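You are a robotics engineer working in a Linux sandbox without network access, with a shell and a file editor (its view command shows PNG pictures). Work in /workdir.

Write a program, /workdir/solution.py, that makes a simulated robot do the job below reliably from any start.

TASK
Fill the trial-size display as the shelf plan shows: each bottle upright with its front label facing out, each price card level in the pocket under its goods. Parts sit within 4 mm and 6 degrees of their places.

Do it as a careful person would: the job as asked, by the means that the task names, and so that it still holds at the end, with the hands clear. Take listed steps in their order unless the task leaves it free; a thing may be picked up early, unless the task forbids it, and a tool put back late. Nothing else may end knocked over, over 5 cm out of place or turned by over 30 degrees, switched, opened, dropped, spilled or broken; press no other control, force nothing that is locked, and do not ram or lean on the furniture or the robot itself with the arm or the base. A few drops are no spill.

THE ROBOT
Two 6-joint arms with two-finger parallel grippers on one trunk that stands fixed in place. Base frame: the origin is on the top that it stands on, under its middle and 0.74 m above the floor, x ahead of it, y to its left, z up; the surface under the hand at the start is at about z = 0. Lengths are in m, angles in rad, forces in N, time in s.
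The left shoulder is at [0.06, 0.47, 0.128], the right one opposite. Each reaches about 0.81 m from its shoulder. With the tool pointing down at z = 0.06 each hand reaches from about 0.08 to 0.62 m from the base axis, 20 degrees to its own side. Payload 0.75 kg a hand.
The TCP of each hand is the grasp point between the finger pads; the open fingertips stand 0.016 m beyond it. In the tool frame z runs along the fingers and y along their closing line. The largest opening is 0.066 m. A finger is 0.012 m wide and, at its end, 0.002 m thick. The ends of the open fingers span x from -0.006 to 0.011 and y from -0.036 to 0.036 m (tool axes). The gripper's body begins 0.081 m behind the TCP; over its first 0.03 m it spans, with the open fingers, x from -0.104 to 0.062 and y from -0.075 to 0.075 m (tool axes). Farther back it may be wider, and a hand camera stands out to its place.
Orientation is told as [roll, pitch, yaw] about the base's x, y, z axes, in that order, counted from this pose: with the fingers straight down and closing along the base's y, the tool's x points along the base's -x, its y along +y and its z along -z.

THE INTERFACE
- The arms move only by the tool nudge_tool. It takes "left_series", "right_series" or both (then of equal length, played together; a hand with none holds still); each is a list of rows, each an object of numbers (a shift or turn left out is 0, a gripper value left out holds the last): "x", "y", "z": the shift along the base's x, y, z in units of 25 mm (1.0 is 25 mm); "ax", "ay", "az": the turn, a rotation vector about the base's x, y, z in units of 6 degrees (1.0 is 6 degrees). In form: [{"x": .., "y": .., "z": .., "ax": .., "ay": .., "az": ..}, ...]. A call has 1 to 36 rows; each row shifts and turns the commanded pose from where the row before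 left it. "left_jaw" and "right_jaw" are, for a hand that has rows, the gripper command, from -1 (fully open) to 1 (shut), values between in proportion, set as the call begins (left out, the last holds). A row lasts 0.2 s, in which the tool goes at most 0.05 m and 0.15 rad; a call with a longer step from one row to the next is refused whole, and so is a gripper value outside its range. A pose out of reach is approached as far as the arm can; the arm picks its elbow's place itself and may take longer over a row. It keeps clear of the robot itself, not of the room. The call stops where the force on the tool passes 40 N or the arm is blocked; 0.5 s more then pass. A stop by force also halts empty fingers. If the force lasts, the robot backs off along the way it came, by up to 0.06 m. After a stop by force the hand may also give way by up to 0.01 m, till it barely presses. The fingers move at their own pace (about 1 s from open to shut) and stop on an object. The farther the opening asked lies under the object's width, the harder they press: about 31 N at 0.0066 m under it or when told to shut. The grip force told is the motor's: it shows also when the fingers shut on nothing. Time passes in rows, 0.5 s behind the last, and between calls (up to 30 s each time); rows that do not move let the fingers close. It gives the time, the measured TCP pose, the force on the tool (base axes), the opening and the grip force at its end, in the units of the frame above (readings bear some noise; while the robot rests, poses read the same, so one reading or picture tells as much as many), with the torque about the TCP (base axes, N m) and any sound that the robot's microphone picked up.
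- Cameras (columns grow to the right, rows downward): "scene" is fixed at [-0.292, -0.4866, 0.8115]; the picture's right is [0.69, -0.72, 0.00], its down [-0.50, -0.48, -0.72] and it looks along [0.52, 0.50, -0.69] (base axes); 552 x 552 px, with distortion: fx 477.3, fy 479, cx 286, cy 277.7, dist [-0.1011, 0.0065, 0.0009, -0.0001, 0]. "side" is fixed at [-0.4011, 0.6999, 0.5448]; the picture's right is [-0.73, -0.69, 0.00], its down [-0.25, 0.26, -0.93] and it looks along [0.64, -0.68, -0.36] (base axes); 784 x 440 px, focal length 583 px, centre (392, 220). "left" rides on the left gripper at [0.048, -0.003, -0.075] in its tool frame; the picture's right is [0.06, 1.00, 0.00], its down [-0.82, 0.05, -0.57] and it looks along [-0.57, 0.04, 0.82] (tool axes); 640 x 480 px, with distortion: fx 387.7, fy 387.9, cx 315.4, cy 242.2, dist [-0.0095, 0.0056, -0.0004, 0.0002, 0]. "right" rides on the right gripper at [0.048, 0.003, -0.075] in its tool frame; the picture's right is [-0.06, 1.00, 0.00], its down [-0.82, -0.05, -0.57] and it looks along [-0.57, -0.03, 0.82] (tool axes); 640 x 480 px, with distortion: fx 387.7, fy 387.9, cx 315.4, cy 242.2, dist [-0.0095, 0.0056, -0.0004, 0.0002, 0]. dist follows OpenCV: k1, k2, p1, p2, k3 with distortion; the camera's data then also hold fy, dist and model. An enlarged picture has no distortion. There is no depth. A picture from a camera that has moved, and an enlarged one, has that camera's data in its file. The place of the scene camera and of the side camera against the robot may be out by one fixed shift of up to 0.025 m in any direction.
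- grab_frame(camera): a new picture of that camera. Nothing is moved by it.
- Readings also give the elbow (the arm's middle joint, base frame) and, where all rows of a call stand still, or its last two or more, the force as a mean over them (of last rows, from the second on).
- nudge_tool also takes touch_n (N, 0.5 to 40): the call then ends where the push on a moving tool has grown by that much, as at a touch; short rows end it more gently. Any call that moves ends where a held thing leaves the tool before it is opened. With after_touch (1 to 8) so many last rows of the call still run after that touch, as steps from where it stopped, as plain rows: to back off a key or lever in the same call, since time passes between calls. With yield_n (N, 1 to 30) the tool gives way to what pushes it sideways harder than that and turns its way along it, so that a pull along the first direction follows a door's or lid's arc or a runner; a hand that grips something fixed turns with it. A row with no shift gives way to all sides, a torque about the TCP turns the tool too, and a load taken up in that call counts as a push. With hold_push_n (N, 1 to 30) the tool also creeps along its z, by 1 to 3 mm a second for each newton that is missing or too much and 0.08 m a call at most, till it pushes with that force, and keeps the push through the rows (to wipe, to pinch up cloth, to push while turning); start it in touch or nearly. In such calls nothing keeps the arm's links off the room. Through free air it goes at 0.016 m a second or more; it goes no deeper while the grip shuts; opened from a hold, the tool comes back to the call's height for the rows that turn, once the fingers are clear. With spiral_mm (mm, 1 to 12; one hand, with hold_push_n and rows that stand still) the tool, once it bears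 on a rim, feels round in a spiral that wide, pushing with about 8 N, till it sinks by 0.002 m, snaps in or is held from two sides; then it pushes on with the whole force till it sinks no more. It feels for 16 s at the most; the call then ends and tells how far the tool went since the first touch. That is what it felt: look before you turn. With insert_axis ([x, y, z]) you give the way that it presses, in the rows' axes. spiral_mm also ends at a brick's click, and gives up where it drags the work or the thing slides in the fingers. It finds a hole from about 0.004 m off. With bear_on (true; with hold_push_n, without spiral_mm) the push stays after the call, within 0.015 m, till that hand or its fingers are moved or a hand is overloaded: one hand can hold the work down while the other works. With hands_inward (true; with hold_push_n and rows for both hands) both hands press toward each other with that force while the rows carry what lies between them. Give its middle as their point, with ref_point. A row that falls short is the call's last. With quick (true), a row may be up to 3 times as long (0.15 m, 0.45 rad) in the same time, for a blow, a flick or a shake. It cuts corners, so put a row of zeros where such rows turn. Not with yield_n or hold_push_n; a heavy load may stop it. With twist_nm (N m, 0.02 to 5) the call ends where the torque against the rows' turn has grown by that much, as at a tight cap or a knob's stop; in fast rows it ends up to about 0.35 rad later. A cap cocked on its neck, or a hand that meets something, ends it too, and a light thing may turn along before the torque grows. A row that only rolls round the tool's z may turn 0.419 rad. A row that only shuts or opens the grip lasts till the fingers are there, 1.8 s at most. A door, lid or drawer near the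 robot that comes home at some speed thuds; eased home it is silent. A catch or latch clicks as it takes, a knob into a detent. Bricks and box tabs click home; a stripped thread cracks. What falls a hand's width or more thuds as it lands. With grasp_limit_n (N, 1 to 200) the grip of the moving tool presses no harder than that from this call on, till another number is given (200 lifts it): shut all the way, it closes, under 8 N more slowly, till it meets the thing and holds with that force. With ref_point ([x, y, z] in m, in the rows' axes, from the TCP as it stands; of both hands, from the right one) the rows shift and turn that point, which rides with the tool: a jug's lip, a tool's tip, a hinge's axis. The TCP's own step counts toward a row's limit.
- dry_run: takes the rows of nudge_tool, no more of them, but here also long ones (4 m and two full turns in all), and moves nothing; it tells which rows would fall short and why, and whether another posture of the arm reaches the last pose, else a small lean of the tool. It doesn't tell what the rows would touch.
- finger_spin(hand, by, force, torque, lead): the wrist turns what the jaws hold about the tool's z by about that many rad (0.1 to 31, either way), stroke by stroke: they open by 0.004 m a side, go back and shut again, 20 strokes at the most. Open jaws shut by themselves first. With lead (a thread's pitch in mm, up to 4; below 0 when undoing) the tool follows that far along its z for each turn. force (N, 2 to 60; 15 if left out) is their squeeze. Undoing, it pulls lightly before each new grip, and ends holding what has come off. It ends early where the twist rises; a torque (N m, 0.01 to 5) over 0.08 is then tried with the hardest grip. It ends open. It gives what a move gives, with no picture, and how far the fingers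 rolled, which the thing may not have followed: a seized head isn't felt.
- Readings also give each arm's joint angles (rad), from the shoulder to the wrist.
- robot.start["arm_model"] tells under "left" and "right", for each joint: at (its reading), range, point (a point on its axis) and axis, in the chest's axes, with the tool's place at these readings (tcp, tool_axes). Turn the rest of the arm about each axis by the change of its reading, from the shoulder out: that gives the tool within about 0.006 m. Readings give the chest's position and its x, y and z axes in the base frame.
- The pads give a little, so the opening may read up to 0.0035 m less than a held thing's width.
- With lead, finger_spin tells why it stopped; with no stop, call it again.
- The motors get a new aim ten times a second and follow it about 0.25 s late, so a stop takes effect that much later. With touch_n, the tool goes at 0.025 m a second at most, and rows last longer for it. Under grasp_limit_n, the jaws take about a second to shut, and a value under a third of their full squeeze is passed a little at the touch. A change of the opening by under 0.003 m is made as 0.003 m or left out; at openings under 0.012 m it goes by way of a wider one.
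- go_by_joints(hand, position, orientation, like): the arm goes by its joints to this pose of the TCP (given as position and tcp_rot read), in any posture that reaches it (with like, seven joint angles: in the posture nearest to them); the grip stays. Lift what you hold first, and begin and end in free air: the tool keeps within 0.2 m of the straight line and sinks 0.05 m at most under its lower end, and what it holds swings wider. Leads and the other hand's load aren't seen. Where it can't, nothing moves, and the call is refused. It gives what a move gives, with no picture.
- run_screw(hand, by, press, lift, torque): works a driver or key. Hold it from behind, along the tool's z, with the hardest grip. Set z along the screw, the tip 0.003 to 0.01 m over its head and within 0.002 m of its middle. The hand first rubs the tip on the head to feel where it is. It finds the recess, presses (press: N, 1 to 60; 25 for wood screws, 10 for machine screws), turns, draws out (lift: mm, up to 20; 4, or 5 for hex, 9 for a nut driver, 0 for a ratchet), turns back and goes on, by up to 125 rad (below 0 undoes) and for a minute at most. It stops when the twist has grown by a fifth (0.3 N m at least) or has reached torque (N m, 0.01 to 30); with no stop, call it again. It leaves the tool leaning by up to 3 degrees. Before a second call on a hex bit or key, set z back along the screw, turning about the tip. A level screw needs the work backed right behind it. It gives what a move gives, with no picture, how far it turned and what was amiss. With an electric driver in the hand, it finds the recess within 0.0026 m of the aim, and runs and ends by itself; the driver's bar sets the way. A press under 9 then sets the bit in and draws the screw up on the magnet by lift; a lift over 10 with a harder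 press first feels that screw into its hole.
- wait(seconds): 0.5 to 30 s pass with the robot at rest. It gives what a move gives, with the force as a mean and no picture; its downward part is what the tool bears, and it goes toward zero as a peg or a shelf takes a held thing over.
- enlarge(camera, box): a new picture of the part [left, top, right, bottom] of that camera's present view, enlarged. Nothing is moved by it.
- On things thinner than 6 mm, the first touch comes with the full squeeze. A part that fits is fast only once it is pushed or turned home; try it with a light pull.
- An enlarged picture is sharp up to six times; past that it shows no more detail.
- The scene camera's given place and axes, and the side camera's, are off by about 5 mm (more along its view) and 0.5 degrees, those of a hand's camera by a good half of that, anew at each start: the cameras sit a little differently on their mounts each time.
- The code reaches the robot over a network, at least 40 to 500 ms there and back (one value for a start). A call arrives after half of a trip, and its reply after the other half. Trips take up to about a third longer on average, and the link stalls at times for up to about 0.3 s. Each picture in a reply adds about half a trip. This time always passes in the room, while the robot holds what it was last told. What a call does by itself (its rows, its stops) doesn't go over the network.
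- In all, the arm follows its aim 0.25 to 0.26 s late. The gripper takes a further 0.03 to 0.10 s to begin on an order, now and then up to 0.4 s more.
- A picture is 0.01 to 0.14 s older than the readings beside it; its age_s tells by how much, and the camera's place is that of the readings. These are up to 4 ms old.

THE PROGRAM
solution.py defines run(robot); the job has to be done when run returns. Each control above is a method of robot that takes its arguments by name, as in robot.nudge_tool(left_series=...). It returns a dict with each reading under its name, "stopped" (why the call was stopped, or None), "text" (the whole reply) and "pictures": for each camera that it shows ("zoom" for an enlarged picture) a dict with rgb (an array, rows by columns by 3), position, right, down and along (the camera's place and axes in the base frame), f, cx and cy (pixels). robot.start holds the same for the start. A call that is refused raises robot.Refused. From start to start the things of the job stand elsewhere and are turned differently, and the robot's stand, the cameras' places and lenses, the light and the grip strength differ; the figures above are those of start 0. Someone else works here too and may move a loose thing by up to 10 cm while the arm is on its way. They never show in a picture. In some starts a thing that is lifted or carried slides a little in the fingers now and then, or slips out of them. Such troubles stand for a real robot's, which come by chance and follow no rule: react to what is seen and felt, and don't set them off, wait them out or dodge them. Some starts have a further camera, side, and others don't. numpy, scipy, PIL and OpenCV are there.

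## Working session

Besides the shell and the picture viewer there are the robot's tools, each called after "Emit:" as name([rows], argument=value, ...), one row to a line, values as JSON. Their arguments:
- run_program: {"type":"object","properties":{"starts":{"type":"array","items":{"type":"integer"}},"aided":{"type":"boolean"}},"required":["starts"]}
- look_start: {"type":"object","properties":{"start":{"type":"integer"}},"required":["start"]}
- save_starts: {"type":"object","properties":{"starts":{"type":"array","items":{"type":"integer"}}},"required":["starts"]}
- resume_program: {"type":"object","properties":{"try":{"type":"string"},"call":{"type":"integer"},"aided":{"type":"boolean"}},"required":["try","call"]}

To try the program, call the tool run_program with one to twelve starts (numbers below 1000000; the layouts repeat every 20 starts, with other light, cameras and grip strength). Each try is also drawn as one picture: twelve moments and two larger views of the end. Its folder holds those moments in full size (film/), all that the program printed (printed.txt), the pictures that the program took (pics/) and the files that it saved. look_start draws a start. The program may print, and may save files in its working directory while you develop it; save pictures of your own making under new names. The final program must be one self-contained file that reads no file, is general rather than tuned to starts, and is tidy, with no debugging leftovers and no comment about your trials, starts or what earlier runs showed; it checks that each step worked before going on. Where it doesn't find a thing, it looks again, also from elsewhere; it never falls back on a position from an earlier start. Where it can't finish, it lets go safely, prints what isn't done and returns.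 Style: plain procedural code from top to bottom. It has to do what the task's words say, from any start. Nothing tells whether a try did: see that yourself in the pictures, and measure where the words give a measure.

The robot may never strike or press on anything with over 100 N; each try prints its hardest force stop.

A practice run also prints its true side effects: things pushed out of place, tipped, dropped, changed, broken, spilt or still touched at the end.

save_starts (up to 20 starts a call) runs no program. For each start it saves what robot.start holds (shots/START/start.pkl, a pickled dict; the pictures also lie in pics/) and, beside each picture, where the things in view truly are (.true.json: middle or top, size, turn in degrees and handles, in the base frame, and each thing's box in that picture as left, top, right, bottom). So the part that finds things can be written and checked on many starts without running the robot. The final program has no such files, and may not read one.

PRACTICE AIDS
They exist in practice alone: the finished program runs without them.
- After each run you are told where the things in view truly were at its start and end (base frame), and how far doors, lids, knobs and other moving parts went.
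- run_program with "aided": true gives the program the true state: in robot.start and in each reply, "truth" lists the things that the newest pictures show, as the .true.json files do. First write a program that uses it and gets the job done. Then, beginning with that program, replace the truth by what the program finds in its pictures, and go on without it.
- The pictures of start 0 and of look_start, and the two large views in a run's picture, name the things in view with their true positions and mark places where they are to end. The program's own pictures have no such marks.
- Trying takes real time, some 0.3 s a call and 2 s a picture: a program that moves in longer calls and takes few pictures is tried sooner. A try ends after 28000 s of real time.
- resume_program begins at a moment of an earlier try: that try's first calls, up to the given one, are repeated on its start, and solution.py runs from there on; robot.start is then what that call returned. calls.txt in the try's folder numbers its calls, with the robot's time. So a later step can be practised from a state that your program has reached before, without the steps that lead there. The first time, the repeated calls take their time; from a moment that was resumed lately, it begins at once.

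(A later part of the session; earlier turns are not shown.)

Emit:
run_program(starts=[211,117,120,122,125,128,133,136], aided=true)

```text
start 211: the program ran to its end; ended at 3199 s after 1299 calls; force stops 0; side effects: none; picture: runs/032_start211/film.png
truly, at the start (base frame, m): trial floor cleaner bottle middle [0.202, -0.206, 0.073], turned 10.0 degrees; trial floor cleaner bottle middle [0.373, 0.388, 0.073], turned 95.0 degrees; trial floor cleaner price card middle [0.202, 0.034, 0.031], turned -90.0 degrees; trial disinfectant bottle middle [0.252, 0.302, 0.066], turned 174.0 degrees; trial disinfectant bottle middle [0.485, -0.206, 0.066], turned 176.0 degrees; trial disinfectant price card middle [0.202, 0.218, 0.031], turned -90.0 degrees; trial toilet cleaner bottle middle [0.373, -0.21, 0.075], turned -104.0 degrees; trial toilet cleaner bottle middle [0.308, 0.388, 0.075], turned -74.0 degrees; trial toilet cleaner price card middle [0.202, -0.058, 0.031], turned -90.0 degrees; trial bathroom cleaner bottle middle [0.294, -0.218, 0.073], turned 85.0 degrees; trial bathroom cleaner bottle middle [0.499, 0.389, 0.073], turned -121.0 degrees; trial bathroom cleaner price card middle [0.202, 0.126, 0.031], turned -90.0 degrees; lime tester bottle middle [0.38, -0.355, 0.046], turned -110.0 degrees; lavender tester bottle middle [0.3, -0.355, 0.046], turned -78.0 degrees; shelf plan middle [0.565, 0.08, 0.133], turned -90.0 degrees; sandal tester bottle middle [0.22, -0.355, 0.046], turned -82.0 degrees
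truly, at the end (base frame, m): trial floor cleaner bottle middle [0.33, 0.215, 0.115], turned -90.0 degrees; trial floor cleaner bottle middle [0.398, 0.215, 0.145], turned -90.0 degrees; trial floor cleaner price card middle [0.28, 0.215, 0.038], turned -90.0 degrees; trial disinfectant bottle middle [0.398, 0.124, 0.138], turned -90.0 degrees; trial disinfectant bottle middle [0.329, 0.126, 0.108], turned -90.0 degrees; trial disinfectant price card middle [0.281, 0.124, 0.038], turned -90.0 degrees; trial toilet cleaner bottle middle [0.329, 0.034, 0.117], turned -90.0 degrees; trial toilet cleaner bottle middle [0.398, 0.035, 0.147], turned -90.0 degrees; trial toilet cleaner price card middle [0.281, 0.036, 0.038], turned -90.0 degrees; trial bathroom cleaner bottle middle [0.398, -0.054, 0.145], turned -89.0 degrees; trial bathroom cleaner bottle middle [0.586, 0.328, 0.018], turned -132.0 degrees; trial bathroom cleaner price card middle [0.281, -0.056, 0.038], turned -90.0 degrees; tester card middle [0.201, -0.61, 0.033], turned -90.0 degrees; green spray cap middle [0.235, -0.43, 0.013], turned -90.0 degrees; sandal tester bottle middle [0.22, -0.355, 0.046], turned -82.0 degrees; orange spray cap middle [0.295, -0.43, 0.013], turned -90.0 degrees
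pick: the left arm stopped: stopped in row 7 (left hand): the held thing left the tool; the commanded pose is now th
Recovering from a mishap with the floor cleaner bottle.
pick: toppled
Recovering from a mishap with the disinfectant bottle.
pick: toppled
Recovering from a mishap with the toilet cleaner bottle.
pick: out of the left arm's reach
Recovering from a mishap with the floor cleaner bottle.
pick: the right arm stopped: stopped in row 9 (right hand): the held thing left the tool; the commanded pose is now 
Recovering from a mishap with the bathroom cleaner bottle.
pick: toppled
Recovering from a mishap with the floor cleaner bottle.
Not done: the bathroom cleaner bottle in the front row.
mem 432 cpu 431 pics 438 calls 1299 time 3196.9

start 117: the program ran to its end; ended at 3088 s after 1671 calls; force stops 1, the hardest at 52 N; side effects: testers leaflet was pushed out of place; picture: runs/032_start117/film.png
truly, at the start (base frame, m): trial floor cleaner bottle middle [0.145, -0.008, 0.073], turned -59.0 degrees; trial floor cleaner bottle middle [0.389, 0.417, 0.073], turned -126.0 degrees; trial floor cleaner price card middle [0.202, 0.134, 0.031], turned -90.0 degrees; trial disinfectant bottle middle [0.23, 0.439, 0.023], turned 151.0 degrees; trial disinfectant bottle middle [0.541, -0.087, 0.066], turned 97.0 degrees; trial disinfectant price card middle [0.202, 0.318, 0.031], turned -90.0 degrees; trial toilet cleaner bottle middle [0.37, -0.131, 0.075], turned -106.0 degrees; trial toilet cleaner bottle middle [0.307, 0.452, 0.075], turned 100.0 degrees; trial toilet cleaner price card middle [0.202, 0.042, 0.031], turned -90.0 degrees; trial bathroom cleaner bottle middle [0.278, -0.041, 0.073], turned 103.0 degrees; trial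 bathroom cleaner bottle middle [0.499, 0.476, 0.073], turned -136.0 degrees; trial bathroom cleaner price card middle [0.202, 0.226, 0.031], turned -90.0 degrees; shelf plan middle [0.56, 0.185, 0.133], turned -95.0 degrees; lavender tester bottle middle [0.3, -0.255, 0.046], turned -78.0 degrees; sandal tester bottle middle [0.22, -0.255, 0.046], turned -82.0 degrees; lime tester bottle middle [0.38, -0.255, 0.046], turned -110.0 degrees
truly, at the end (base frame, m): trial floor cleaner bottle middle [0.329, 0.313, 0.115], turned -90.0 degrees; trial floor cleaner bottle middle [0.397, 0.315, 0.145], turned -90.0 degrees; trial floor cleaner price card middle [0.281, 0.315, 0.038], turned -90.0 degrees; trial disinfectant bottle middle [0.398, 0.224, 0.138], turned -90.0 degrees; trial disinfectant bottle middle [0.328, 0.224, 0.108], turned -90.0 degrees; trial disinfectant price card middle [0.281, 0.225, 0.038], turned -90.0 degrees; trial toilet cleaner bottle middle [0.33, 0.135, 0.117], turned -90.0 degrees; trial toilet cleaner bottle middle [0.399, 0.135, 0.147], turned -89.0 degrees; trial toilet cleaner price card middle [0.281, 0.135, 0.038], turned -90.0 degrees; trial bathroom cleaner bottle middle [0.33, 0.043, 0.115], turned -90.0 degrees; trial bathroom cleaner bottle middle [0.398, 0.045, 0.145], turned -89.0 degrees; trial bathroom cleaner price card middle [0.28, 0.046, 0.038], turned -90.0 degrees; tester card middle [0.201, -0.51, 0.033], turned -90.0 degrees; green spray cap middle [0.235, -0.33, 0.013], turned -90.0 degrees; green scent cartridge middle [0.24, -0.7, 0.026], turned -90.0 degrees; sandal tester bottle middle [0.22, -0.255, 0.046], turned -82.0 degrees
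pick: toppled
Recovering from a mishap with the toilet cleaner bottle.
shove: the left arm stopped: stopped in row 5 (left hand): the force on the tool passed its limit at 52 N (the readin
Recovering from a mishap with the toilet cleaner bottle.
pick: toppled
Recovering from a mishap with the floor cleaner bottle.
pick: the bathroom cleaner bottle is not where it was
Recovering from a mishap with the bathroom cleaner bottle.
pick: toppled
Recovering from a mishap with the disinfectant bottle.
mem 401 cpu 504 pics 590 calls 1671 time 3088.1

start 120: the program ran to its end; ended at 2479 s after 1316 calls; force stops 0; side effects: none; picture: runs/032_start120/film.png
truly, at the start (base frame, m): trial floor cleaner bottle middle [0.073, -0.242, 0.073], turned 119.0 degrees; trial floor cleaner bottle middle [0.37, 0.285, 0.073], turned 94.0 degrees; trial floor cleaner price card middle [0.202, -0.066, 0.031], turned -90.0 degrees; trial disinfectant bottle middle [0.191, 0.272, 0.066], turned 12.0 degrees; trial disinfectant bottle middle [0.458, -0.311, 0.066], turned 177.0 degrees; trial disinfectant price card middle [0.202, 0.118, 0.031], turned -90.0 degrees; trial toilet cleaner bottle middle [0.369, -0.335, 0.075], turned -107.0 degrees; trial toilet cleaner bottle middle [0.3, 0.245, 0.075], turned -74.0 degrees; trial toilet cleaner price card middle [0.202, -0.158, 0.031], turned -90.0 degrees; trial bathroom cleaner bottle middle [0.238, -0.175, 0.073], turned 91.0 degrees; trial bathroom cleaner bottle middle [0.471, 0.286, 0.073], turned -152.0 degrees; trial bathroom cleaner price card middle [0.202, 0.026, 0.031], turned -90.0 degrees; lavender tester bottle middle [0.3, -0.455, 0.046], turned -78.0 degrees; lime tester bottle middle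 [0.38, -0.455, 0.046], turned -110.0 degrees; sandal tester bottle middle [0.22, -0.455, 0.046], turned -82.0 degrees; orange spray cap middle [0.295, -0.53, 0.013], turned -90.0 degrees
truly, at the end (base frame, m): trial floor cleaner bottle middle [0.329, 0.114, 0.115], turned -90.0 degrees; trial floor cleaner bottle middle [0.398, 0.114, 0.145], turned -90.0 degrees; trial floor cleaner price card middle [0.281, 0.114, 0.038], turned -90.0 degrees; trial disinfectant bottle middle [0.397, 0.026, 0.138], turned -89.0 degrees; trial disinfectant bottle middle [0.33, 0.026, 0.108], turned -90.0 degrees; trial disinfectant price card middle [0.28, 0.026, 0.038], turned -90.0 degrees; trial toilet cleaner bottle middle [0.331, -0.065, 0.117], turned -90.0 degrees; trial toilet cleaner bottle middle [0.399, -0.066, 0.147], turned -90.0 degrees; trial toilet cleaner price card middle [0.281, -0.064, 0.038], turned -90.0 degrees; trial bathroom cleaner bottle middle [0.397, -0.156, 0.145], turned -90.0 degrees; trial bathroom cleaner bottle middle [0.33, -0.155, 0.115], turned -90.0 degrees; trial bathroom cleaner price card middle [0.281, -0.155, 0.038], turned -90.0 degrees; sandal tester bottle middle [0.22, -0.455, 0.046], turned -82.0 degrees; green spray cap middle [0.235, -0.53, 0.013], turned -90.0 degrees; lavender tester bottle middle [0.3, -0.455, 0.046], turned -78.0 degrees; orange spray cap middle [0.295, -0.53, 0.013], turned -90.0 degrees
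pick: toppled
Recovering from a mishap with the bathroom cleaner bottle.
pick: toppled
Recovering from a mishap with the floor cleaner bottle.
pick: toppled
Recovering from a mishap with the disinfectant bottle.
pick: the left arm stopped: stopped in row 13 (left hand): the held thing left the tool; the commanded pose is now t
Recovering from a mishap with the disinfectant bottle.
mem 378 cpu 253 pics 437 calls 1316 time 2479.0

start 122: the program ran to its end; ended at 2756 s after 1137 calls; force stops 0; side effects: none; picture: runs/032_start122/film.png
truly, at the start (base frame, m): trial floor cleaner bottle middle [0.118, -0.145, 0.073], turned -69.0 degrees; trial floor cleaner bottle middle [0.384, 0.3, 0.073], turned -73.0 degrees; trial floor cleaner price card middle [0.202, -0.016, 0.031], turned -90.0 degrees; trial disinfectant bottle middle [0.122, 0.198, 0.066], turned 71.0 degrees; trial disinfectant bottle middle [0.525, -0.259, 0.066], turned -158.0 degrees; trial disinfectant price card middle [0.202, 0.168, 0.031], turned -90.0 degrees; trial toilet cleaner bottle middle [0.369, -0.256, 0.075], turned 44.0 degrees; trial toilet cleaner bottle middle [0.28, 0.309, 0.075], turned -96.0 degrees; trial toilet cleaner price card middle [0.202, -0.108, 0.031], turned -90.0 degrees; trial bathroom cleaner bottle middle [0.21, -0.196, 0.073], turned 78.0 degrees; trial bathroom cleaner bottle middle [0.466, 0.288, 0.073], turned -96.0 degrees; trial bathroom cleaner price card middle [0.202, 0.076, 0.031], turned -90.0 degrees; lavender tester bottle middle [0.3, -0.405, 0.046], turned -78.0 degrees; lime tester bottle middle [0.38, -0.405, 0.046], turned -110.0 degrees; sandal tester bottle middle [0.22, -0.405, 0.046], turned -82.0 degrees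; purple spray cap middle [0.355, -0.48, 0.013], turned -90.0 degrees
truly, at the end (base frame, m): trial floor cleaner bottle middle [0.329, 0.164, 0.115], turned -91.0 degrees; trial floor cleaner bottle middle [0.398, 0.164, 0.145], turned -91.0 degrees; trial floor cleaner price card middle [0.28, 0.165, 0.038], turned -90.0 degrees; trial disinfectant bottle middle [0.398, 0.076, 0.138], turned -87.0 degrees; trial disinfectant bottle middle [0.328, 0.075, 0.108], turned -90.0 degrees; trial disinfectant price card middle [0.28, 0.075, 0.038], turned -90.0 degrees; trial toilet cleaner bottle middle [0.398, -0.015, 0.147], turned -90.0 degrees; trial toilet cleaner bottle middle [0.329, -0.015, 0.117], turned -91.0 degrees; trial toilet cleaner price card middle [0.28, -0.016, 0.038], turned -90.0 degrees; trial bathroom cleaner bottle middle [0.396, -0.104, 0.145], turned -90.0 degrees; trial bathroom cleaner bottle middle [0.328, -0.106, 0.115], turned -90.0 degrees; trial bathroom cleaner price card middle [0.281, -0.105, 0.038], turned -90.0 degrees; sandal tester bottle middle [0.22, -0.405, 0.046], turned -82.0 degrees; green spray cap middle [0.235, -0.48, 0.013], turned -90.0 degrees; lavender tester bottle middle [0.3, -0.405, 0.046], turned -78.0 degrees; tester card middle [0.201, -0.66, 0.033], turned -90.0 degrees
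pick: toppled
Recovering from a mishap with the disinfectant bottle.
pick: toppled
Recovering from a mishap with the toilet cleaner bottle.
pick: toppled
Recovering from a mishap with the bathroom cleaner bottle.
mem 370 cpu 338 pics 367 calls 1137 time 2754.4

start 125: the program ran to its end; ended at 3085 s after 1415 calls; force stops 0; side effects: none; picture: runs/032_start125/film.png
truly, at the start (base frame, m): trial floor cleaner bottle middle [0.266, -0.212, 0.073], turned -68.0 degrees; trial floor cleaner bottle middle [0.382, 0.424, 0.073], turned -113.0 degrees; trial floor cleaner price card middle [0.202, 0.084, 0.031], turned -90.0 degrees; trial disinfectant bottle middle [0.223, 0.352, 0.023], turned 18.0 degrees; trial disinfectant bottle middle [0.481, -0.186, 0.066], turned 179.0 degrees; trial disinfectant price card middle [0.202, 0.268, 0.031], turned -90.0 degrees; trial toilet cleaner bottle middle [0.391, -0.091, 0.075], turned -109.0 degrees; trial toilet cleaner bottle middle [0.284, 0.387, 0.075], turned -91.0 degrees; trial toilet cleaner price card middle [0.202, -0.008, 0.031], turned -90.0 degrees; trial bathroom cleaner bottle middle [0.322, -0.11, 0.073], turned -6.0 degrees; trial bathroom cleaner bottle middle [0.47, 0.42, 0.073], turned -14.0 degrees; trial bathroom cleaner price card middle [0.202, 0.176, 0.031], turned -90.0 degrees; lavender tester bottle middle [0.3, -0.305, 0.046], turned -78.0 degrees; lime tester bottle middle [0.38, -0.305, 0.046], turned -110.0 degrees; shelf plan middle [0.571, 0.138, 0.133], turned -80.0 degrees; sandal tester bottle middle [0.22, -0.305, 0.046], turned -82.0 degrees
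truly, at the end (base frame, m): trial floor cleaner bottle middle [0.33, 0.265, 0.115], turned -90.0 degrees; trial floor cleaner bottle middle [0.398, 0.264, 0.145], turned -90.0 degrees; trial floor cleaner price card middle [0.281, 0.265, 0.038], turned -90.0 degrees; trial disinfectant bottle middle [0.397, 0.175, 0.138], turned -90.0 degrees; trial disinfectant bottle middle [0.329, 0.174, 0.108], turned -90.0 degrees; trial disinfectant price card middle [0.28, 0.174, 0.038], turned -90.0 degrees; trial toilet cleaner bottle middle [0.331, 0.084, 0.117], turned -89.0 degrees; trial toilet cleaner bottle middle [0.398, 0.085, 0.147], turned -90.0 degrees; trial toilet cleaner price card middle [0.28, 0.085, 0.038], turned -90.0 degrees; trial bathroom cleaner bottle middle [0.33, -0.004, 0.115], turned -90.0 degrees; trial bathroom cleaner bottle middle [0.397, -0.005, 0.145], turned -89.0 degrees; trial bathroom cleaner price card middle [0.281, -0.006, 0.038], turned -90.0 degrees; tester card middle [0.201, -0.56, 0.033], turned -90.0 degrees; green spray cap middle [0.235, -0.38, 0.013], turned -90.0 degrees; sandal tester bottle middle [0.22, -0.305, 0.046], turned -82.0 degrees; orange spray cap middle [0.295, -0.38, 0.013], turned -90.0 degrees
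pick: toppled
Recovering from a mishap with the floor cleaner bottle.
pick: toppled
Recovering from a mishap with the bathroom cleaner bottle.
pick: toppled
Recovering from a mishap with the disinfectant bottle.
mem 393 cpu 436 pics 483 calls 1415 time 3083.6

start 128: the program ran to its end; ended at 2772 s after 1279 calls; force stops 0; side effects: none; picture: runs/032_start128/film.png
truly, at the start (base frame, m): trial floor cleaner bottle middle [0.195, -0.219, 0.073], turned -56.0 degrees; trial floor cleaner bottle middle [0.385, 0.378, 0.073], turned 62.0 degrees; trial floor cleaner price card middle [0.202, 0.034, 0.031], turned -90.0 degrees; trial disinfectant bottle middle [0.235, 0.371, 0.066], turned 23.0 degrees; trial disinfectant bottle middle [0.515, -0.199, 0.066], turned -128.0 degrees; trial disinfectant price card middle [0.202, 0.218, 0.031], turned -90.0 degrees; trial toilet cleaner bottle middle [0.365, -0.191, 0.075], turned -109.0 degrees; trial toilet cleaner bottle middle [0.31, 0.336, 0.075], turned -70.0 degrees; trial toilet cleaner price card middle [0.202, -0.058, 0.031], turned -90.0 degrees; trial bathroom cleaner bottle middle [0.276, -0.232, 0.073], turned 95.0 degrees; trial bathroom cleaner bottle middle [0.569, 0.342, 0.073], turned -123.0 degrees; trial bathroom cleaner price card middle [0.202, 0.126, 0.031], turned -90.0 degrees; shelf plan middle [0.578, 0.077, 0.133], turned -89.0 degrees; lavender tester bottle middle [0.3, -0.355, 0.046], turned -78.0 degrees; sandal tester bottle middle [0.22, -0.355, 0.046], turned -82.0 degrees; lime tester bottle middle [0.38, -0.355, 0.046], turned -110.0 degrees
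truly, at the end (base frame, m): trial floor cleaner bottle middle [0.329, 0.215, 0.115], turned -90.0 degrees; trial floor cleaner bottle middle [0.398, 0.214, 0.145], turned -90.0 degrees; trial floor cleaner price card middle [0.28, 0.214, 0.038], turned -90.0 degrees; trial disinfectant bottle middle [0.397, 0.126, 0.138], turned -89.0 degrees; trial disinfectant bottle middle [0.329, 0.126, 0.108], turned -90.0 degrees; trial disinfectant price card middle [0.281, 0.124, 0.038], turned -90.0 degrees; trial toilet cleaner bottle middle [0.329, 0.036, 0.117], turned -90.0 degrees; trial toilet cleaner bottle middle [0.397, 0.035, 0.147], turned -90.0 degrees; trial toilet cleaner price card middle [0.28, 0.035, 0.038], turned -90.0 degrees; trial bathroom cleaner bottle middle [0.398, -0.055, 0.145], turned -91.0 degrees; trial bathroom cleaner bottle middle [0.329, -0.055, 0.115], turned -90.0 degrees; trial bathroom cleaner price card middle [0.281, -0.054, 0.038], turned -90.0 degrees; tester card middle [0.201, -0.61, 0.033], turned -90.0 degrees; sandal tester bottle middle [0.22, -0.355, 0.046], turned -82.0 degrees; green spray cap middle [0.235, -0.43, 0.013], turned -90.0 degrees; orange spray cap middle [0.295, -0.43, 0.013], turned -90.0 degrees
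pick: toppled
Recovering from a mishap with the floor cleaner bottle.
pick: toppled
Recovering from a mishap with the disinfectant bottle.
pick: toppled
Recovering from a mishap with the bathroom cleaner bottle.
deliver: the bathroom cleaner bottle has swung in the fingers
Recovering from a mishap with the bathroom cleaner bottle.
mem 384 cpu 299 pics 445 calls 1279 time 2770.4

start 133: the program ran to its end; ended at 2788 s after 1427 calls; force stops 0; side effects: none; picture: runs/032_start133/film.png
truly, at the start (base frame, m): trial floor cleaner bottle middle [0.123, -0.158, 0.073], turned -16.0 degrees; trial floor cleaner bottle middle [0.4, 0.349, 0.073], turned 68.0 degrees; trial floor cleaner price card middle [0.202, 0.034, 0.031], turned -90.0 degrees; trial disinfectant bottle middle [0.124, 0.305, 0.066], turned 6.0 degrees; trial disinfectant bottle middle [0.467, -0.197, 0.066], turned 180.0 degrees; trial disinfectant price card middle [0.202, 0.218, 0.031], turned -90.0 degrees; trial toilet cleaner bottle middle [0.375, -0.19, 0.075], turned 131.0 degrees; trial toilet cleaner bottle middle [0.288, 0.355, 0.075], turned 76.0 degrees; trial toilet cleaner price card middle [0.202, -0.058, 0.031], turned -90.0 degrees; trial bathroom cleaner bottle middle [0.278, -0.209, 0.073], turned 63.0 degrees; trial bathroom cleaner bottle middle [0.547, 0.357, 0.073], turned -138.0 degrees; trial bathroom cleaner price card middle [0.202, 0.126, 0.031], turned -90.0 degrees; lavender tester bottle middle [0.3, -0.355, 0.046], turned -78.0 degrees; lime tester bottle middle [0.38, -0.355, 0.046], turned -110.0 degrees; sandal tester bottle middle [0.22, -0.355, 0.046], turned -82.0 degrees; shelf plan middle [0.603, 0.08, 0.133], turned -90.0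 degrees
truly, at the end (base frame, m): trial floor cleaner bottle middle [0.329, 0.214, 0.115], turned -90.0 degrees; trial floor cleaner bottle middle [0.397, 0.214, 0.145], turned -90.0 degrees; trial floor cleaner price card middle [0.281, 0.215, 0.038], turned -90.0 degrees; trial disinfectant bottle middle [0.398, 0.125, 0.138], turned -90.0 degrees; trial disinfectant bottle middle [0.329, 0.125, 0.108], turned -90.0 degrees; trial disinfectant price card middle [0.281, 0.124, 0.038], turned -90.0 degrees; trial toilet cleaner bottle middle [0.33, 0.034, 0.117], turned -90.0 degrees; trial toilet cleaner bottle middle [0.398, 0.035, 0.147], turned -90.0 degrees; trial toilet cleaner price card middle [0.28, 0.034, 0.038], turned -90.0 degrees; trial bathroom cleaner bottle middle [0.398, -0.055, 0.145], turned -90.0 degrees; trial bathroom cleaner bottle middle [0.329, -0.055, 0.115], turned -89.0 degrees; trial bathroom cleaner price card middle [0.281, -0.055, 0.038], turned -90.0 degrees; tester card middle [0.201, -0.61, 0.033], turned -90.0 degrees; sandal tester bottle middle [0.22, -0.355, 0.046], turned -82.0 degrees; green spray cap middle [0.235, -0.43, 0.013], turned -90.0 degrees; orange spray cap middle [0.295, -0.43, 0.013], turned -90.0 degrees
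pick: the disinfectant card is not to be seen where it was
Recovering from a mishap with the disinfectant card.
pick: toppled
Recovering from a mishap with the toilet cleaner bottle.
pick: toppled
Recovering from a mishap with the floor cleaner bottle.
deliver: the floor cleaner bottle has swung in the fingers
Recovering from a mishap with the floor cleaner bottle.
pick: toppled
Recovering from a mishap with the bathroom cleaner bottle.
mem 395 cpu 331 pics 487 calls 1427 time 2787.2

start 136: the program ran to its end; ended at 2210 s after 1249 calls; force stops 0; side effects: none; picture: runs/032_start136/film.png
truly, at the start (base frame, m): trial floor cleaner bottle middle [0.127, -0.253, 0.073], turned -41.0 degrees; trial floor cleaner bottle middle [0.38, 0.245, 0.073], turned 75.0 degrees; trial floor cleaner price card middle [0.202, -0.066, 0.031], turned -90.0 degrees; trial disinfectant bottle middle [0.109, 0.161, 0.066], turned 42.0 degrees; trial disinfectant bottle middle [0.522, -0.294, 0.066], turned -156.0 degrees; trial disinfectant price card middle [0.202, 0.118, 0.031], turned -90.0 degrees; trial toilet cleaner bottle middle [0.369, -0.278, 0.075], turned -136.0 degrees; trial toilet cleaner bottle middle [0.295, 0.231, 0.075], turned 33.0 degrees; trial toilet cleaner price card middle [0.202, -0.158, 0.031], turned -90.0 degrees; trial bathroom cleaner bottle middle [0.256, -0.305, 0.073], turned 45.0 degrees; trial bathroom cleaner bottle middle [0.502, 0.28, 0.073], turned -136.0 degrees; trial bathroom cleaner price card middle [0.202, 0.026, 0.031], turned -90.0 degrees; lavender tester bottle middle [0.3, -0.455, 0.046], turned -78.0 degrees; sandal tester bottle middle [0.22, -0.455, 0.046], turned -82.0 degrees; lime tester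 bottle middle [0.38, -0.455, 0.046], turned -110.0 degrees; orange spray cap middle [0.295, -0.53, 0.013], turned -90.0 degrees
truly, at the end (base frame, m): trial floor cleaner bottle middle [0.329, 0.116, 0.115], turned -90.0 degrees; trial floor cleaner bottle middle [0.397, 0.114, 0.145], turned -90.0 degrees; trial floor cleaner price card middle [0.28, 0.115, 0.038], turned -90.0 degrees; trial disinfectant bottle middle [0.397, 0.027, 0.138], turned -90.0 degrees; trial disinfectant bottle middle [0.328, 0.026, 0.108], turned -90.0 degrees; trial disinfectant price card middle [0.281, 0.026, 0.038], turned -90.0 degrees; trial toilet cleaner bottle middle [0.331, -0.065, 0.117], turned -90.0 degrees; trial toilet cleaner bottle middle [0.397, -0.066, 0.147], turned -91.0 degrees; trial toilet cleaner price card middle [0.281, -0.064, 0.038], turned -90.0 degrees; trial bathroom cleaner bottle middle [0.331, -0.153, 0.115], turned -89.0 degrees; trial bathroom cleaner bottle middle [0.397, -0.154, 0.145], turned -90.0 degrees; trial bathroom cleaner price card middle [0.281, -0.155, 0.038], turned -90.0 degrees; sandal tester bottle middle [0.22, -0.455, 0.046], turned -82.0 degrees; green spray cap middle [0.235, -0.53, 0.013], turned -90.0 degrees; lavender tester bottle middle [0.3, -0.455, 0.046], turned -78.0 degrees; orange spray cap middle [0.295, -0.53, 0.013], turned -90.0 degrees
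pick: toppled
Recovering from a mishap with the floor cleaner bottle.
pick: the left arm stopped: stopped in row 8 (left hand): the held thing left the tool; the commanded pose is now th
Recovering from a mishap with the toilet cleaner bottle.
pick: toppled
Recovering from a mishap with the toilet cleaner bottle.
pick: toppled
Recovering from a mishap with the disinfectant bottle.
mem 368 cpu 258 pics 420 calls 1249 time 2209.2
```

```bash
cd /workdir && cat mk.sh && cat dev/lg.sh && wc -l src/*.py && cat runs/032_start211/printed.txt | tail -40 && echo ------- && cat runs/032_start117/printed.txt | tail -40
```

```text
#!/bin/sh
cd /workdir; cat src/?_*.py "$@" > solution.py; python3 -m py_compile solution.py && rm -rf __pycache__
#!/bin/sh
# lg.sh run from to [width]
awk -v a=$2 -v b=$3 '$1>=a && $1<=b' /workdir/runs/$1/log.txt | grep -v "${SKIP:-settle\|  find\|fingers}" | sed 's/ sd \[[^]]*\]//; s/cleaner //; s/  */ /g; s/\[ /[/g; s/truetilt/tt/; s/ (the readings.*//; s/; the commanded.*//' | cut -c1-${4:-215}
   99 src/a_head.py
  228 src/b_models.py
   96 src/c_arms.py
  307 src/d_vision.py
  243 src/e_motion.py
  166 src/f_looking.py
  381 src/g_parts.py
  398 src/h_job.py
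 1918 total
pick: the left arm stopped: stopped in row 7 (left hand): the held thing left the tool; the commanded pose is now th
Recovering from a mishap with the floor cleaner bottle.
pick: toppled
Recovering from a mishap with the disinfectant bottle.
pick: toppled
Recovering from a mishap with the toilet cleaner bottle.
pick: out of the left arm's reach
Recovering from a mishap with the floor cleaner bottle.
pick: the right arm stopped: stopped in row 9 (right hand): the held thing left the tool; the commanded pose is now 
Recovering from a mishap with the bathroom cleaner bottle.
pick: toppled
Recovering from a mishap with the floor cleaner bottle.
Not done: the bathroom cleaner bottle in the front row.
mem 432 cpu 431 pics 438 calls 1299 time 3196.9
-------
pick: toppled
Recovering from a mishap with the toilet cleaner bottle.
shove: the left arm stopped: stopped in row 5 (left hand): the force on the tool passed its limit at 52 N (the readin
Recovering from a mishap with the toilet cleaner bottle.
pick: toppled
Recovering from a mishap with the floor cleaner bottle.
pick: the bathroom cleaner bottle is not where it was
Recovering from a mishap with the bathroom cleaner bottle.
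pick: toppled
Recovering from a mishap with the disinfectant bottle.
mem 401 cpu 504 pics 590 calls 1671 time 3088.1
```

```bash
cd /workdir && cat src/h_job.py && cat src/a_head.py
```

```text
# ---------------------------------------------------------------- choosing moves

EASY, MOST_TRIES = 5, 12
# Where a card's foot is aimed, try by try, in mm from the middle of its pocket.
CARD_AIMS = [(-.5, -.3), (-.5, -.3), (-.5, -1.1), (-.5, .5), (-1.3, -.3), (.5, -.3), (-.5, -.3)]


def hover(tool):
    """The pose from which the hand goes down to this one, and to which it backs off."""
    return raised(tool, 30 * MM) @ pose(-25 * MM * UP)


def tool_costs(world, arm, part, hold, tools):
    """How awkward it is for the arm to have its fingers round the part at each of these tool poses; inf where it cannot."""
    q, hovering, lifted = [readings_for(arm, poses) for poses in (tools, hover(tools), raised(tools, part.model.lift))]
    spare = np.min([play(q), play(hovering), play(lifted)], 0)
    possible = (spare > 0) & (abs(tools[:, 2, 1]) < .15) & (tools[:, 2, 2] < .05)
    costs = np.full(len(tools), np.inf)
    if possible.any():
        balls = arm_balls(arm, q[possible], hold.opening)
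        balls[:, 10:, 3] += 6 * MM
        balls[:, :4, 3] -= 4 * MM
        room = room_around(np.hstack([balls, arm_balls(arm, hovering[possible], OPEN)]), obstacles(world, part), ROBOT_BALLS)
        room = np.min([room, room_by_foot(arm, q[possible], hold.opening), room_by_foot(arm, hovering[possible], OPEN)], 0)
        pitch = np.arctan2(-tools[possible, 2, 0], -tools[possible, 2, 2])
        costs[possible] = np.where(room > 3 * MM, .008 / room, np.inf) + .12 / (spare[possible] + .06) + ((pitch - .05) / .45) ** 2
    return costs


def grasp_costs(world, part, hold, T):
    """For each arm, the cost of each of this hold's grasps on the part in the pose T."""
    return [tool_costs(world, arm, part, hold, T @ hold.grasps) for arm in world.arms]


def distrust(part, arm, hold):
    """What each of this hold's grasps costs more because ones like it have failed on the part."""
    gaps = [length(offset(hold.grasps, failed.grasp) / np.repeat([.02, 20 * DEG], 3)) for failed in part.failures if failed.arm is arm]
    return 3 * np.exp(-np.square(gaps)).sum(0)


def best_carry(world, part, hold, starts, target):
    """The best way to carry the part to target, given the costs of grasping it where it starts."""
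    carries = []
    for arm, costs in zip(world.arms, starts):
        costs, usable = costs + distrust(part, arm, hold), np.isfinite(costs)
        if usable.any():
            costs[usable] += tool_costs(world, arm, part, hold, target @ hold.grasps[usable])
        carries.append(Record(cost=costs.min(), arm=arm, part=part, hold=hold, grasp=hold.grasps[costs.argmin()], target=target))
    return cheapest(carries)


def cheapest(carries):
    return min(carries, key=lambda carry: carry.cost, default=Record(cost=np.inf))


def free_spots(world, part):
    """Poses, in random order, in which the bottle could stand on the top with room round it."""
    spots = standing(np.arange(.09, .56, .015), np.arange(*world.span, .015), [0])
    spots = spots[room_around(moved_balls(spots, balls_at([(0, 0, 66)], 0)), obstacles(world, part), ROBOT_BALLS) > 65 * MM]
    spots = spots[np.argsort(rng.random(len(spots)) * (.02 + abs(spots[:, 1, 3])) ** 2)]
    return spots @ pose(axes=about(2, rng.integers(24, size=len(spots)) * 15 * DEG))


def plan(world, part, place, away_from=None):
    """The next carry that brings the part to the place: straight there, or to a spot where it is taken anew.

    With away_from, the part is only put aside, clear of these points.
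    """
    best, usual, easiest = cheapest([]), part.model.hold, np.inf
    for hold in part.model.holds_lying if is_lying(part.T) else [usual]:
        starts = grasp_costs(world, part, hold, part.T)
        if away_from is None:
            best = cheapest([best, best_carry(world, part, hold, starts, place.T)])
        if best.cost > EASY and not is_card(part) and np.isfinite(starts).any():
            spots = free_spots(world, part)
            if away_from is not None:
                spots = spots[length(spots[:, None, :3, 3] - away_from).min(1) > .17]
            for spot in np.vstack([spots[:90], spots[90::len(spots) // 30 + 1]]):
                carry = best_carry(world, part, hold, starts, spot)
                easiest = min(easiest, carry.cost)
                if carry.cost < best.cost:
                    onward = best_carry(world, part, usual, grasp_costs(world, part, usual, spot), place.T).cost
                    carry.cost += 2 + min(onward, 40 + 50 * abs(spot[1, 3]))
                    best = cheapest([best, carry])
    if is_lying(part.T) and min(best.cost, easiest) > 2.5 * EASY:
        best = cheapest([best] + [plan_relaying(world, part, hold) for hold in part.model.holds_lying])
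    best.place, best.steps = place, [pick, deliver]
    return best


def plan_relaying(world, part, hold):
    """The best carry that lays a fallen bottle down elsewhere, where there is room to stand it up."""
    best, starts = cheapest([]), grasp_costs(world, part, hold, part.T)
    if not np.isfinite(starts).any():
        return best
    spots = free_spots(world, part) @ pose(-middle_of(part) * [1, 1, 0]) @ part.T
    spots = spots[room_around(moved_balls(raised(spots, .03), part.model.balls), obstacles(world, part), ROBOT_BALLS) > 25 * MM]
    from_cap_end = hold.grasps[hold.grasps[:, 2, 2] < -.55]
    for spot in spots[rng.permutation(len(spots))[:150]]:
        carry = best_carry(world, part, hold, starts, spot)
        if carry.cost + 2 * EASY < best.cost:
            carry.cost += 2 * EASY + min(tool_costs(world, arm, part, hold, spot @ from_cap_end).min() for arm in world.arms)
            best = cheapest([best, carry])
    return best


def plan_shove(world, part, place, arm, count=15000):
    """The stroke of the shut fingers that slides and turns a fallen bottle so that the hand gets most room at its cap."""
    spots = np.c_[middle_of(part)[:2] + rng.uniform(-.11, .11, (count, 2)), np.full(count, 26 * MM)]
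    ways = unit((apply(part.T, np.outer(rng.uniform(.01, .11, count), UP)) - spots) * [1, 1, 0])
    starts = pose(spots, pointing(rng.uniform(0, 2 * np.pi, count), rng.uniform(0, .7, count)))
    levers = np.cross(spots - middle_of(part), ways) * UP
    steps = .05 * np.c_[ways * .04 ** 2, levers] / (.04 ** 2 + levers[:, 2:] ** 2)

    def room(tools, but=None):
        q = readings_for(arm, tools)
        allowed = (play(q) > .05) & (room_by_foot(arm, q, 0) > 8 * MM)
        return np.where(allowed, room_around(arm_balls(arm, q, 0), obstacles(world, but), ROBOT_BALLS), -1)

    possible, middle = room(pose(.02 * ways) @ starts) < 0, pose(part.model.middle[0])
    for share in (0, .5, 1):
        moved = nudged(part.T @ middle, share * steps) @ inverse(middle)
        possible &= (room(raised(starts, share * .05)) > 3 * MM) & (room(pose(share * .065 * ways) @ starts, part) > 3 * MM)
        possible &= room_around(moved_balls(raised(moved, .015), part.model.balls), obstacles(world, part), ROBOT_BALLS) > -2 * MM
    if not possible.any():
        return cheapest([])
    starts, ways, grasps = starts[possible], ways[possible], part.model.holds_lying[0].grasps
    grasps = grasps[np.argsort(abs((part.T @ grasps)[:, 2, 1]) + (part.T @ grasps)[:, 2, 2] / 4)[:12]]
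    rooms = room_around(moved_balls(moved[possible, None] @ grasps, HAND_BALLS), obstacles(world, part), ROBOT_BALLS).mean(1)
    best = rooms.argmax()
    return Record(steps=[shove], cost=-rooms[best], arm=arm, part=part, place=place, grasp=inverse(part.T) @ starts[best],
                  start=starts[best], end=pose(.065 * ways[best]) @ starts[best])


def suited(world, place):
    """The parts that could go to this place, the nearest first."""
    taken = [other.part for other in world.places if other is not place]
    parts = [part for part in world.parts if (part.sort, part.kind) == (place.sort, place.kind) and not among(part, taken)]
    return sorted(parts, key=lambda part: length(part.T[:3, 3] - place.T[:3, 3]))


def open_places(world):
    """Enter which part stands at which place; gives the places that still need work."""
    for place in world.places:
        place.part = None
        place.part = next((part for part in suited(world, place) if miss(part, place) < 5), None)
    return [place for place in world.places if not (place.part and miss(place.part, place) < min(.6 + .04 * place.tries, .8))]


def make_room(world, cramped):
    """Carries that take standing bottles away from these parts and places: into the back row if they belong there."""
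    points = np.array([point for part, place in cramped for point in [middle_of(part)] + is_card(part) * [place.T[:3, 3]]])
    for part in sorted(loose_bottles(world), key=lambda part: length(part.T[:3, 3] - points).min()):
        back, front = [place for place in world.places if (place.sort, place.kind) == (part.sort, part.kind)]
        if length(part.T[:3, 3] - points).min() < .16 and is_upright(part.T):
            yield plan(world, part, front, points) if back.part else plan(world, part, back)


def offers(world, places):
    """Moves, best first. What needs most room goes first: fallen bottles, cards, the back row, the front row."""
    cramped = [(part, place) for place in places if place.tries < MOST_TRIES - 3
               for part in suited(world, place) if is_card(part) or not is_upright(part.T)]
    if cramped:
        carries = [plan(world, part, place) for part, place in sorted(cramped, key=lambda pair: is_card(pair[0]))]
        yield from (carry for carry in carries if carry.cost < 2 * EASY)
        yield from make_room(world, cramped)
        yield from (carry for carry in carries if np.isfinite(carry.cost) and len(carry.part.failures) < 4)
        for part, place in cramped:
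            if not is_card(part):
                yield cheapest([plan_shove(world, part, place, arm) for arm in world.arms])
    for place in sorted(places, key=lambda place: (place.row, place.part is None, place.tries)):
        yield cheapest([plan(world, part, place) for part in ([place.part] if place.part else suited(world, place))])


def choose(world):
    places = [place for place in open_places(world) if place.tries < MOST_TRIES]
    return next((move for move in offers(world, places) if np.isfinite(move.cost) and move.place.tries < MOST_TRIES), None)


# ---------------------------------------------------------------- carrying

def measure(world, part, arm):
    """Find the part, which is at rest, from where the arm's hand is now."""
    found = locate(world, part, pictures_of(world, part, arm))
    if found.score < CONVINCING:
        raise Trouble('the %s is not to be seen where it was' % part.name)
    part.T = found.T
    take_bearings(arm, found.views[0])


def gripping(arm):
    return bool(arm.held) and abs(arm.gap - arm.hold.thickness) < 5 * MM


def measure_held(world, carry):
    """Find how the part sits in the fingers, and where it is."""
    arm, part = carry.arm, carry.part
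    if not gripping(arm):
        raise Trouble('the %s is not in the fingers' % part.name)
    views = pictures_of(world, part, arm)
    take_bearings(arm, views[0])
    tool = true_tool(arm, arm.q)
    axes = np.kron(np.eye(2), tool[:3, :3])
    play_in_hand = np.diag(np.square([3 * MM, .7 * MM, 3 * MM, .7 * DEG, 5 * DEG, .7 * DEG])) if is_card(part) else spread(4, 4, 4, 5)
    covariance = axes @ play_in_hand @ axes.T + views[0].covariance
    found = refit(world, part, views, tool @ arm.grip, tool @ arm.seat, covariance)
    if found.score < PLAIN or is_lying(carry.origin):
        swings = tool @ pose(carry.hold.pads, about(1, np.arange(-94.5, 95, 4.5) * DEG)) @ pose(-carry.hold.pads) @ inverse(carry.grasp)
        swung = best_of([refit(world, part, views, T, T, covariance) for T in swings])
        if swung.score > max(found.score + .04, CONVINCING):
            found, arm.seat = swung, inverse(tool) @ swung.T
    if found.score < CONVINCING:
        raise Trouble('the %s is not to be seen in the fingers' % part.name)
    take_bearings(arm, found.views[0])
    part.T, arm.grip = found.T, inverse(true_tool(arm, arm.q)) @ found.T


def pick(world, carry):
    arm, part, planned = carry.arm, carry.part, carry.part.T
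    park(world, other_arm(world, arm))
    set_fingers(world, arm, OPEN)
    travel(world, arm, hover(planned @ carry.grasp))
    settle(world, arm, hover(planned @ carry.grasp), 3 * MM)
    measure(world, part, arm)
    tool, step = part.T @ carry.grasp, offset(part.T, planned)
    if length(step[:3]) > 12 * MM or length(step[3:]) > 12 * DEG:
        raise Trouble('the %s is not where it was' % part.name)
    set_fingers(world, arm, carry.hold.opening)
    settle(world, arm, raised(tool, 25 * MM), 2 * MM)
    settle(world, arm, raised(tool, 3 * MM), 2 * MM)
    settle(world, arm, tool)
    set_fingers(world, arm, 0)
    arm.held, arm.hold, carry.origin = part, carry.hold, part.T
    arm.grip = arm.seat = inverse(carry.grasp)
    if not gripping(arm):
        raise Trouble('the fingers did not close on the %s' % part.name)
    if is_lying(part.T):
        glide(world, arm, raised(tool, 150 * MM))
        measure_held(world, carry)
    else:
        glide(world, arm, raised(tool, part.model.lift))


def line_up(world, carry, goal):
    """Correct the held part's pose until the cameras see it at goal."""
    for _ in range(4):
        settle(world, carry.arm, goal @ inverse(carry.arm.grip), .6 * MM)
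        measure_held(world, carry)
        step = offset(carry.part.T, goal)
        if length(step[:2]) < MM and length(step[3:]) < 1.5 * DEG:
            break


def can_put(world, carry, target):
    """Whether the arm has the reach and the room to set the part down at target, as it sits in the fingers."""
    tool = target @ inverse(carry.arm.grip)
    return is_card(carry.part) or np.isfinite(tool_costs(world, carry.arm, carry.part, carry.hold, tool[None])[0])


def put(world, carry, target):
    """Set the held part down: a card is first dipped into its slot, to see that it does not catch on the rim."""
    arm, part, model, helper = carry.arm, carry.part, carry.part.model, other_arm(world, carry.arm)
    exact = is_card(part) or is_upright(target) and target[2, 3] > .02
    park(world, helper)
    travel(world, arm, raised(target, model.lift) @ inverse(arm.grip))
    settle(world, arm, raised(target, model.lift) @ inverse(arm.grip), 3 * MM)
    if exact or part.failures:
        attempt(turn_camera_to, world, helper, surface_of(Record(T=raised(target, model.poise), model=model)))
    grip = arm.grip
    measure_held(world, carry)
    if length(offset(arm.grip, grip)[3:]) > 8 * DEG and not can_put(world, carry, target):
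        raise Trouble('the %s has swung in the fingers' % part.name)
    for count, (x, y) in enumerate(CARD_AIMS):
        aim = target @ pose(np.array([x, y, 0]) * MM) if is_card(part) else target
        if exact:
            line_up(world, carry, raised(aim, model.poise))
        else:
            settle(world, arm, raised(aim, model.poise) @ inverse(arm.grip))
        glide(world, arm, raised(aim, model.dip) @ inverse(arm.grip), .1)
        measure_held(world, carry)
        step = offset(part.T, raised(target, max(model.dip, 0)))
        allowed = (2.5 if is_card(part) else 1.5 + .2 * count if exact else 8) * MM
        if length(step[:2]) < allowed and step[2] < 2.5 * MM and length(step[3:]) < 3.5 * DEG:
            break
        glide(world, arm, raised(true_tool(arm, arm.q), model.poise - model.dip))
    else:
        raise Trouble('the %s does not go where it should' % part.name)
    if is_card(part):
        glide(world, arm, raised(aim, 8 * MM) @ inverse(arm.grip), .1)
        glide(world, arm, raised(aim, -2 * MM) @ inverse(arm.grip), .1)
    part.T = target if is_card(part) else pose(np.r_[part.T[:2, 3], target[2, 3]], target[:3, :3])
    let_go(world, arm)
    measure(world, part, arm)


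def let_go(world, arm):
    arm.held = None
    set_fingers(world, arm, arm.hold.opening)
    tool = true_tool(arm, arm.q)
    glide(world, arm, raised(tool, 25 * MM))
    glide(world, arm, hover(tool))
    set_fingers(world, arm, OPEN)


def refuge(world, carry):
    """Where on the top the held bottle can best be stood as it is gripped."""
    part = carry.part
    spots = np.vstack([free_spots(world, part)[:800] for _ in range(4)])
    costs = tool_costs(world, carry.arm, part, carry.hold, spots @ inverse(carry.arm.grip)) + 5 * length(spots[:, :3, 3] - part.T[:3, 3])
    if not np.isfinite(costs).any():
        raise Trouble('there is nowhere to stand the %s' % part.name)
    return spots[costs.argmin()]


def deliver(world, carry):
    """Put the held part at its target, or aside if it sits in the fingers in a way that does not allow that."""
    put(world, carry, carry.target if can_put(world, carry, carry.target) else refuge(world, carry))


def put_back(world, carry):
    put(world, carry, carry.origin if is_card(carry.part) else refuge(world, carry))


def rise(world, arm):
    glide(world, arm, raised(true_tool(arm, arm.q), arm.held.model.lift))


def lower(world, arm):
    """Bring the held part straight down onto whatever is under it."""
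    heights = -np.arange(0, .5, .002)
    room = room_around(moved_balls(raised(arm.held.T, heights), arm.held.model.balls), box_set(solids(world, arm.held)), ROBOT_BALLS)
    glide(world, arm, raised(true_tool(arm, arm.q), heights[np.argmax(room < 0)]), .15)


def recover(world, carry):
    """After a mishap, get the hand empty and clear, and find out where the part is."""
    arm, part = carry.arm, carry.part
    part.failures.append(carry)
    print('Recovering from a mishap with the %s.' % part.name)
    for step in (deliver, deliver, put_back, put_back):
        if gripping(arm):
            attempt(rise, world, arm)
            attempt(step, world, carry)
    if gripping(arm):
        attempt(lower, world, arm)
    if arm.held:
        attempt(let_go, world, arm)
    find_again(world, part, all_pictures(world))


def shove(world, stroke):
    arm, part = stroke.arm, stroke.part
    park(world, other_arm(world, arm))
    set_fingers(world, arm, 0)
    travel(world, arm, raised(stroke.start, .05))
    settle(world, arm, raised(stroke.start, .05), 2 * MM)
    measure(world, part, arm)
    settle(world, arm, stroke.start, 2 * MM)
    glide(world, arm, stroke.end, .12)
    glide(world, arm, raised(stroke.end, .05))
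    del part.failures[1:]
    park(world, arm)
    set_fingers(world, arm, OPEN)
    find_again(world, part, all_pictures(world))


def fill(world):
    while move := choose(world):
        move.place.tries += 1
        if not all(attempt(step, world, move) for step in move.steps):
            attempt(recover, world, move)
        open_places(world)
        attempt(watch, world)


def prepare(world):
    find_things(world, survey(world))


def run(robot):
    start = robot.start
    world = Record(robot=robot, arms=[make_arm(start, name) for name in SHOULDERS], parts=[], places=[],
                   display=Record(model=display_model(), T=pose()), fixtures=[], no_go=[UNKNOWN])
    arms = {arm.name: arm for arm in world.arms}
    world.cameras = {name: make_camera(picture, arms.get(name)) for name, picture in start['pictures'].items()}
    if attempt(prepare, world):
        for _ in range(4):
            attempt(fill, world)
            attempt(inspect, world)
            if not open_places(world):
                break
    park_both(world)
    if not world.places:
        print('Not done: nothing was put into the display.')
    for place in open_places(world):
        print('Not done: the %s %s %s.' % (place.kind, place.sort, ('in its pocket', 'in the back row', 'in the front row')[place.row]))
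"""Fill the trial-size display as its shelf plan shows.

The program looks the top over with the hand cameras and fits models of the display, the plan, the
bottles and the cards to what it sees. The display also serves as the target on which the arms and
the cameras are calibrated. Bottles are carried by their caps and cards by their faces; each part
is measured in the hand before it is set down, and again after it was let go.
"""
from itertools import compress, permutations
from types import SimpleNamespace as Record

import cv2
import numpy as np
from scipy.sparse import csr_matrix
from scipy.sparse.csgraph import dijkstra
from scipy.spatial import cKDTree
from scipy.spatial.transform import Rotation

MM = 1e-3
DEG = np.pi / 180
UP = np.array([0, 0, 1.0])
FINGERS_DOWN = np.diag([-1., 1, -1])
rng = np.random.default_rng(0)


class Trouble(Exception):
    """A step did not go as planned."""


def attempt(step, *arguments):
    """Do a step, and tell whether it went through."""
    try:
        step(*arguments)
    except Exception as trouble:
        print('%s: %s' % (step.__name__, trouble))
        return False
    return True


# ---------------------------------------------------------------- poses (4 x 4 matrices, or stacks of them)

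def turn(vector):
    return Rotation.from_rotvec(vector).as_matrix()


def about(axis, angle):
    return turn(np.multiply.outer(angle, np.eye(3)[axis]))


def pointing(azimuth, pitch):
    """The tool's axes when the fingers lean by pitch from straight down toward azimuth."""
    return about(2, azimuth) @ about(1, -pitch) @ FINGERS_DOWN


def pose(position=(0, 0, 0), axes=np.eye(3)):
    T = np.zeros(np.broadcast_shapes(np.shape(position)[:-1], np.shape(axes)[:-2]) + (4, 4))
    T[..., :3, :3], T[..., :3, 3], T[..., 3, 3] = axes, position, 1
    return T


def inverse(T):
    return np.linalg.inv(T)


def apply(T, points):
    return points @ np.swapaxes(T[..., :3, :3], -1, -2) + T[..., None, :3, 3]


def nudged(T, step):
    """T after a shift and a turn about its own origin, both in base axes."""
    return pose(T[..., :3, 3] + step[..., :3], turn(step[..., 3:]) @ T[..., :3, :3])


def raised(T, height):
    return pose(np.multiply.outer(height, UP)) @ T


def offset(T, start):
    """The step that nudges start to T."""
    spin = Rotation.from_matrix(T[..., :3, :3] @ np.swapaxes(start[..., :3, :3], -1, -2))
    return np.concatenate([T[..., :3, 3] - start[..., :3, 3], spin.as_rotvec()], -1)


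def length(v):
    return np.linalg.norm(v, axis=-1)


def unit(v):
    return v / (length(v)[..., None] + 1e-12)


def grid(*axes):
    return np.stack(np.meshgrid(*axes, indexing='ij'), -1).reshape(-1, len(axes)).astype(float)


def spread(shift, height, tilt, yaw):
    """Covariance of a pose from its likely errors in mm and degrees."""
    return np.diag(np.square([shift * MM, shift * MM, height * MM, tilt * DEG, tilt * DEG, yaw * DEG]))
```

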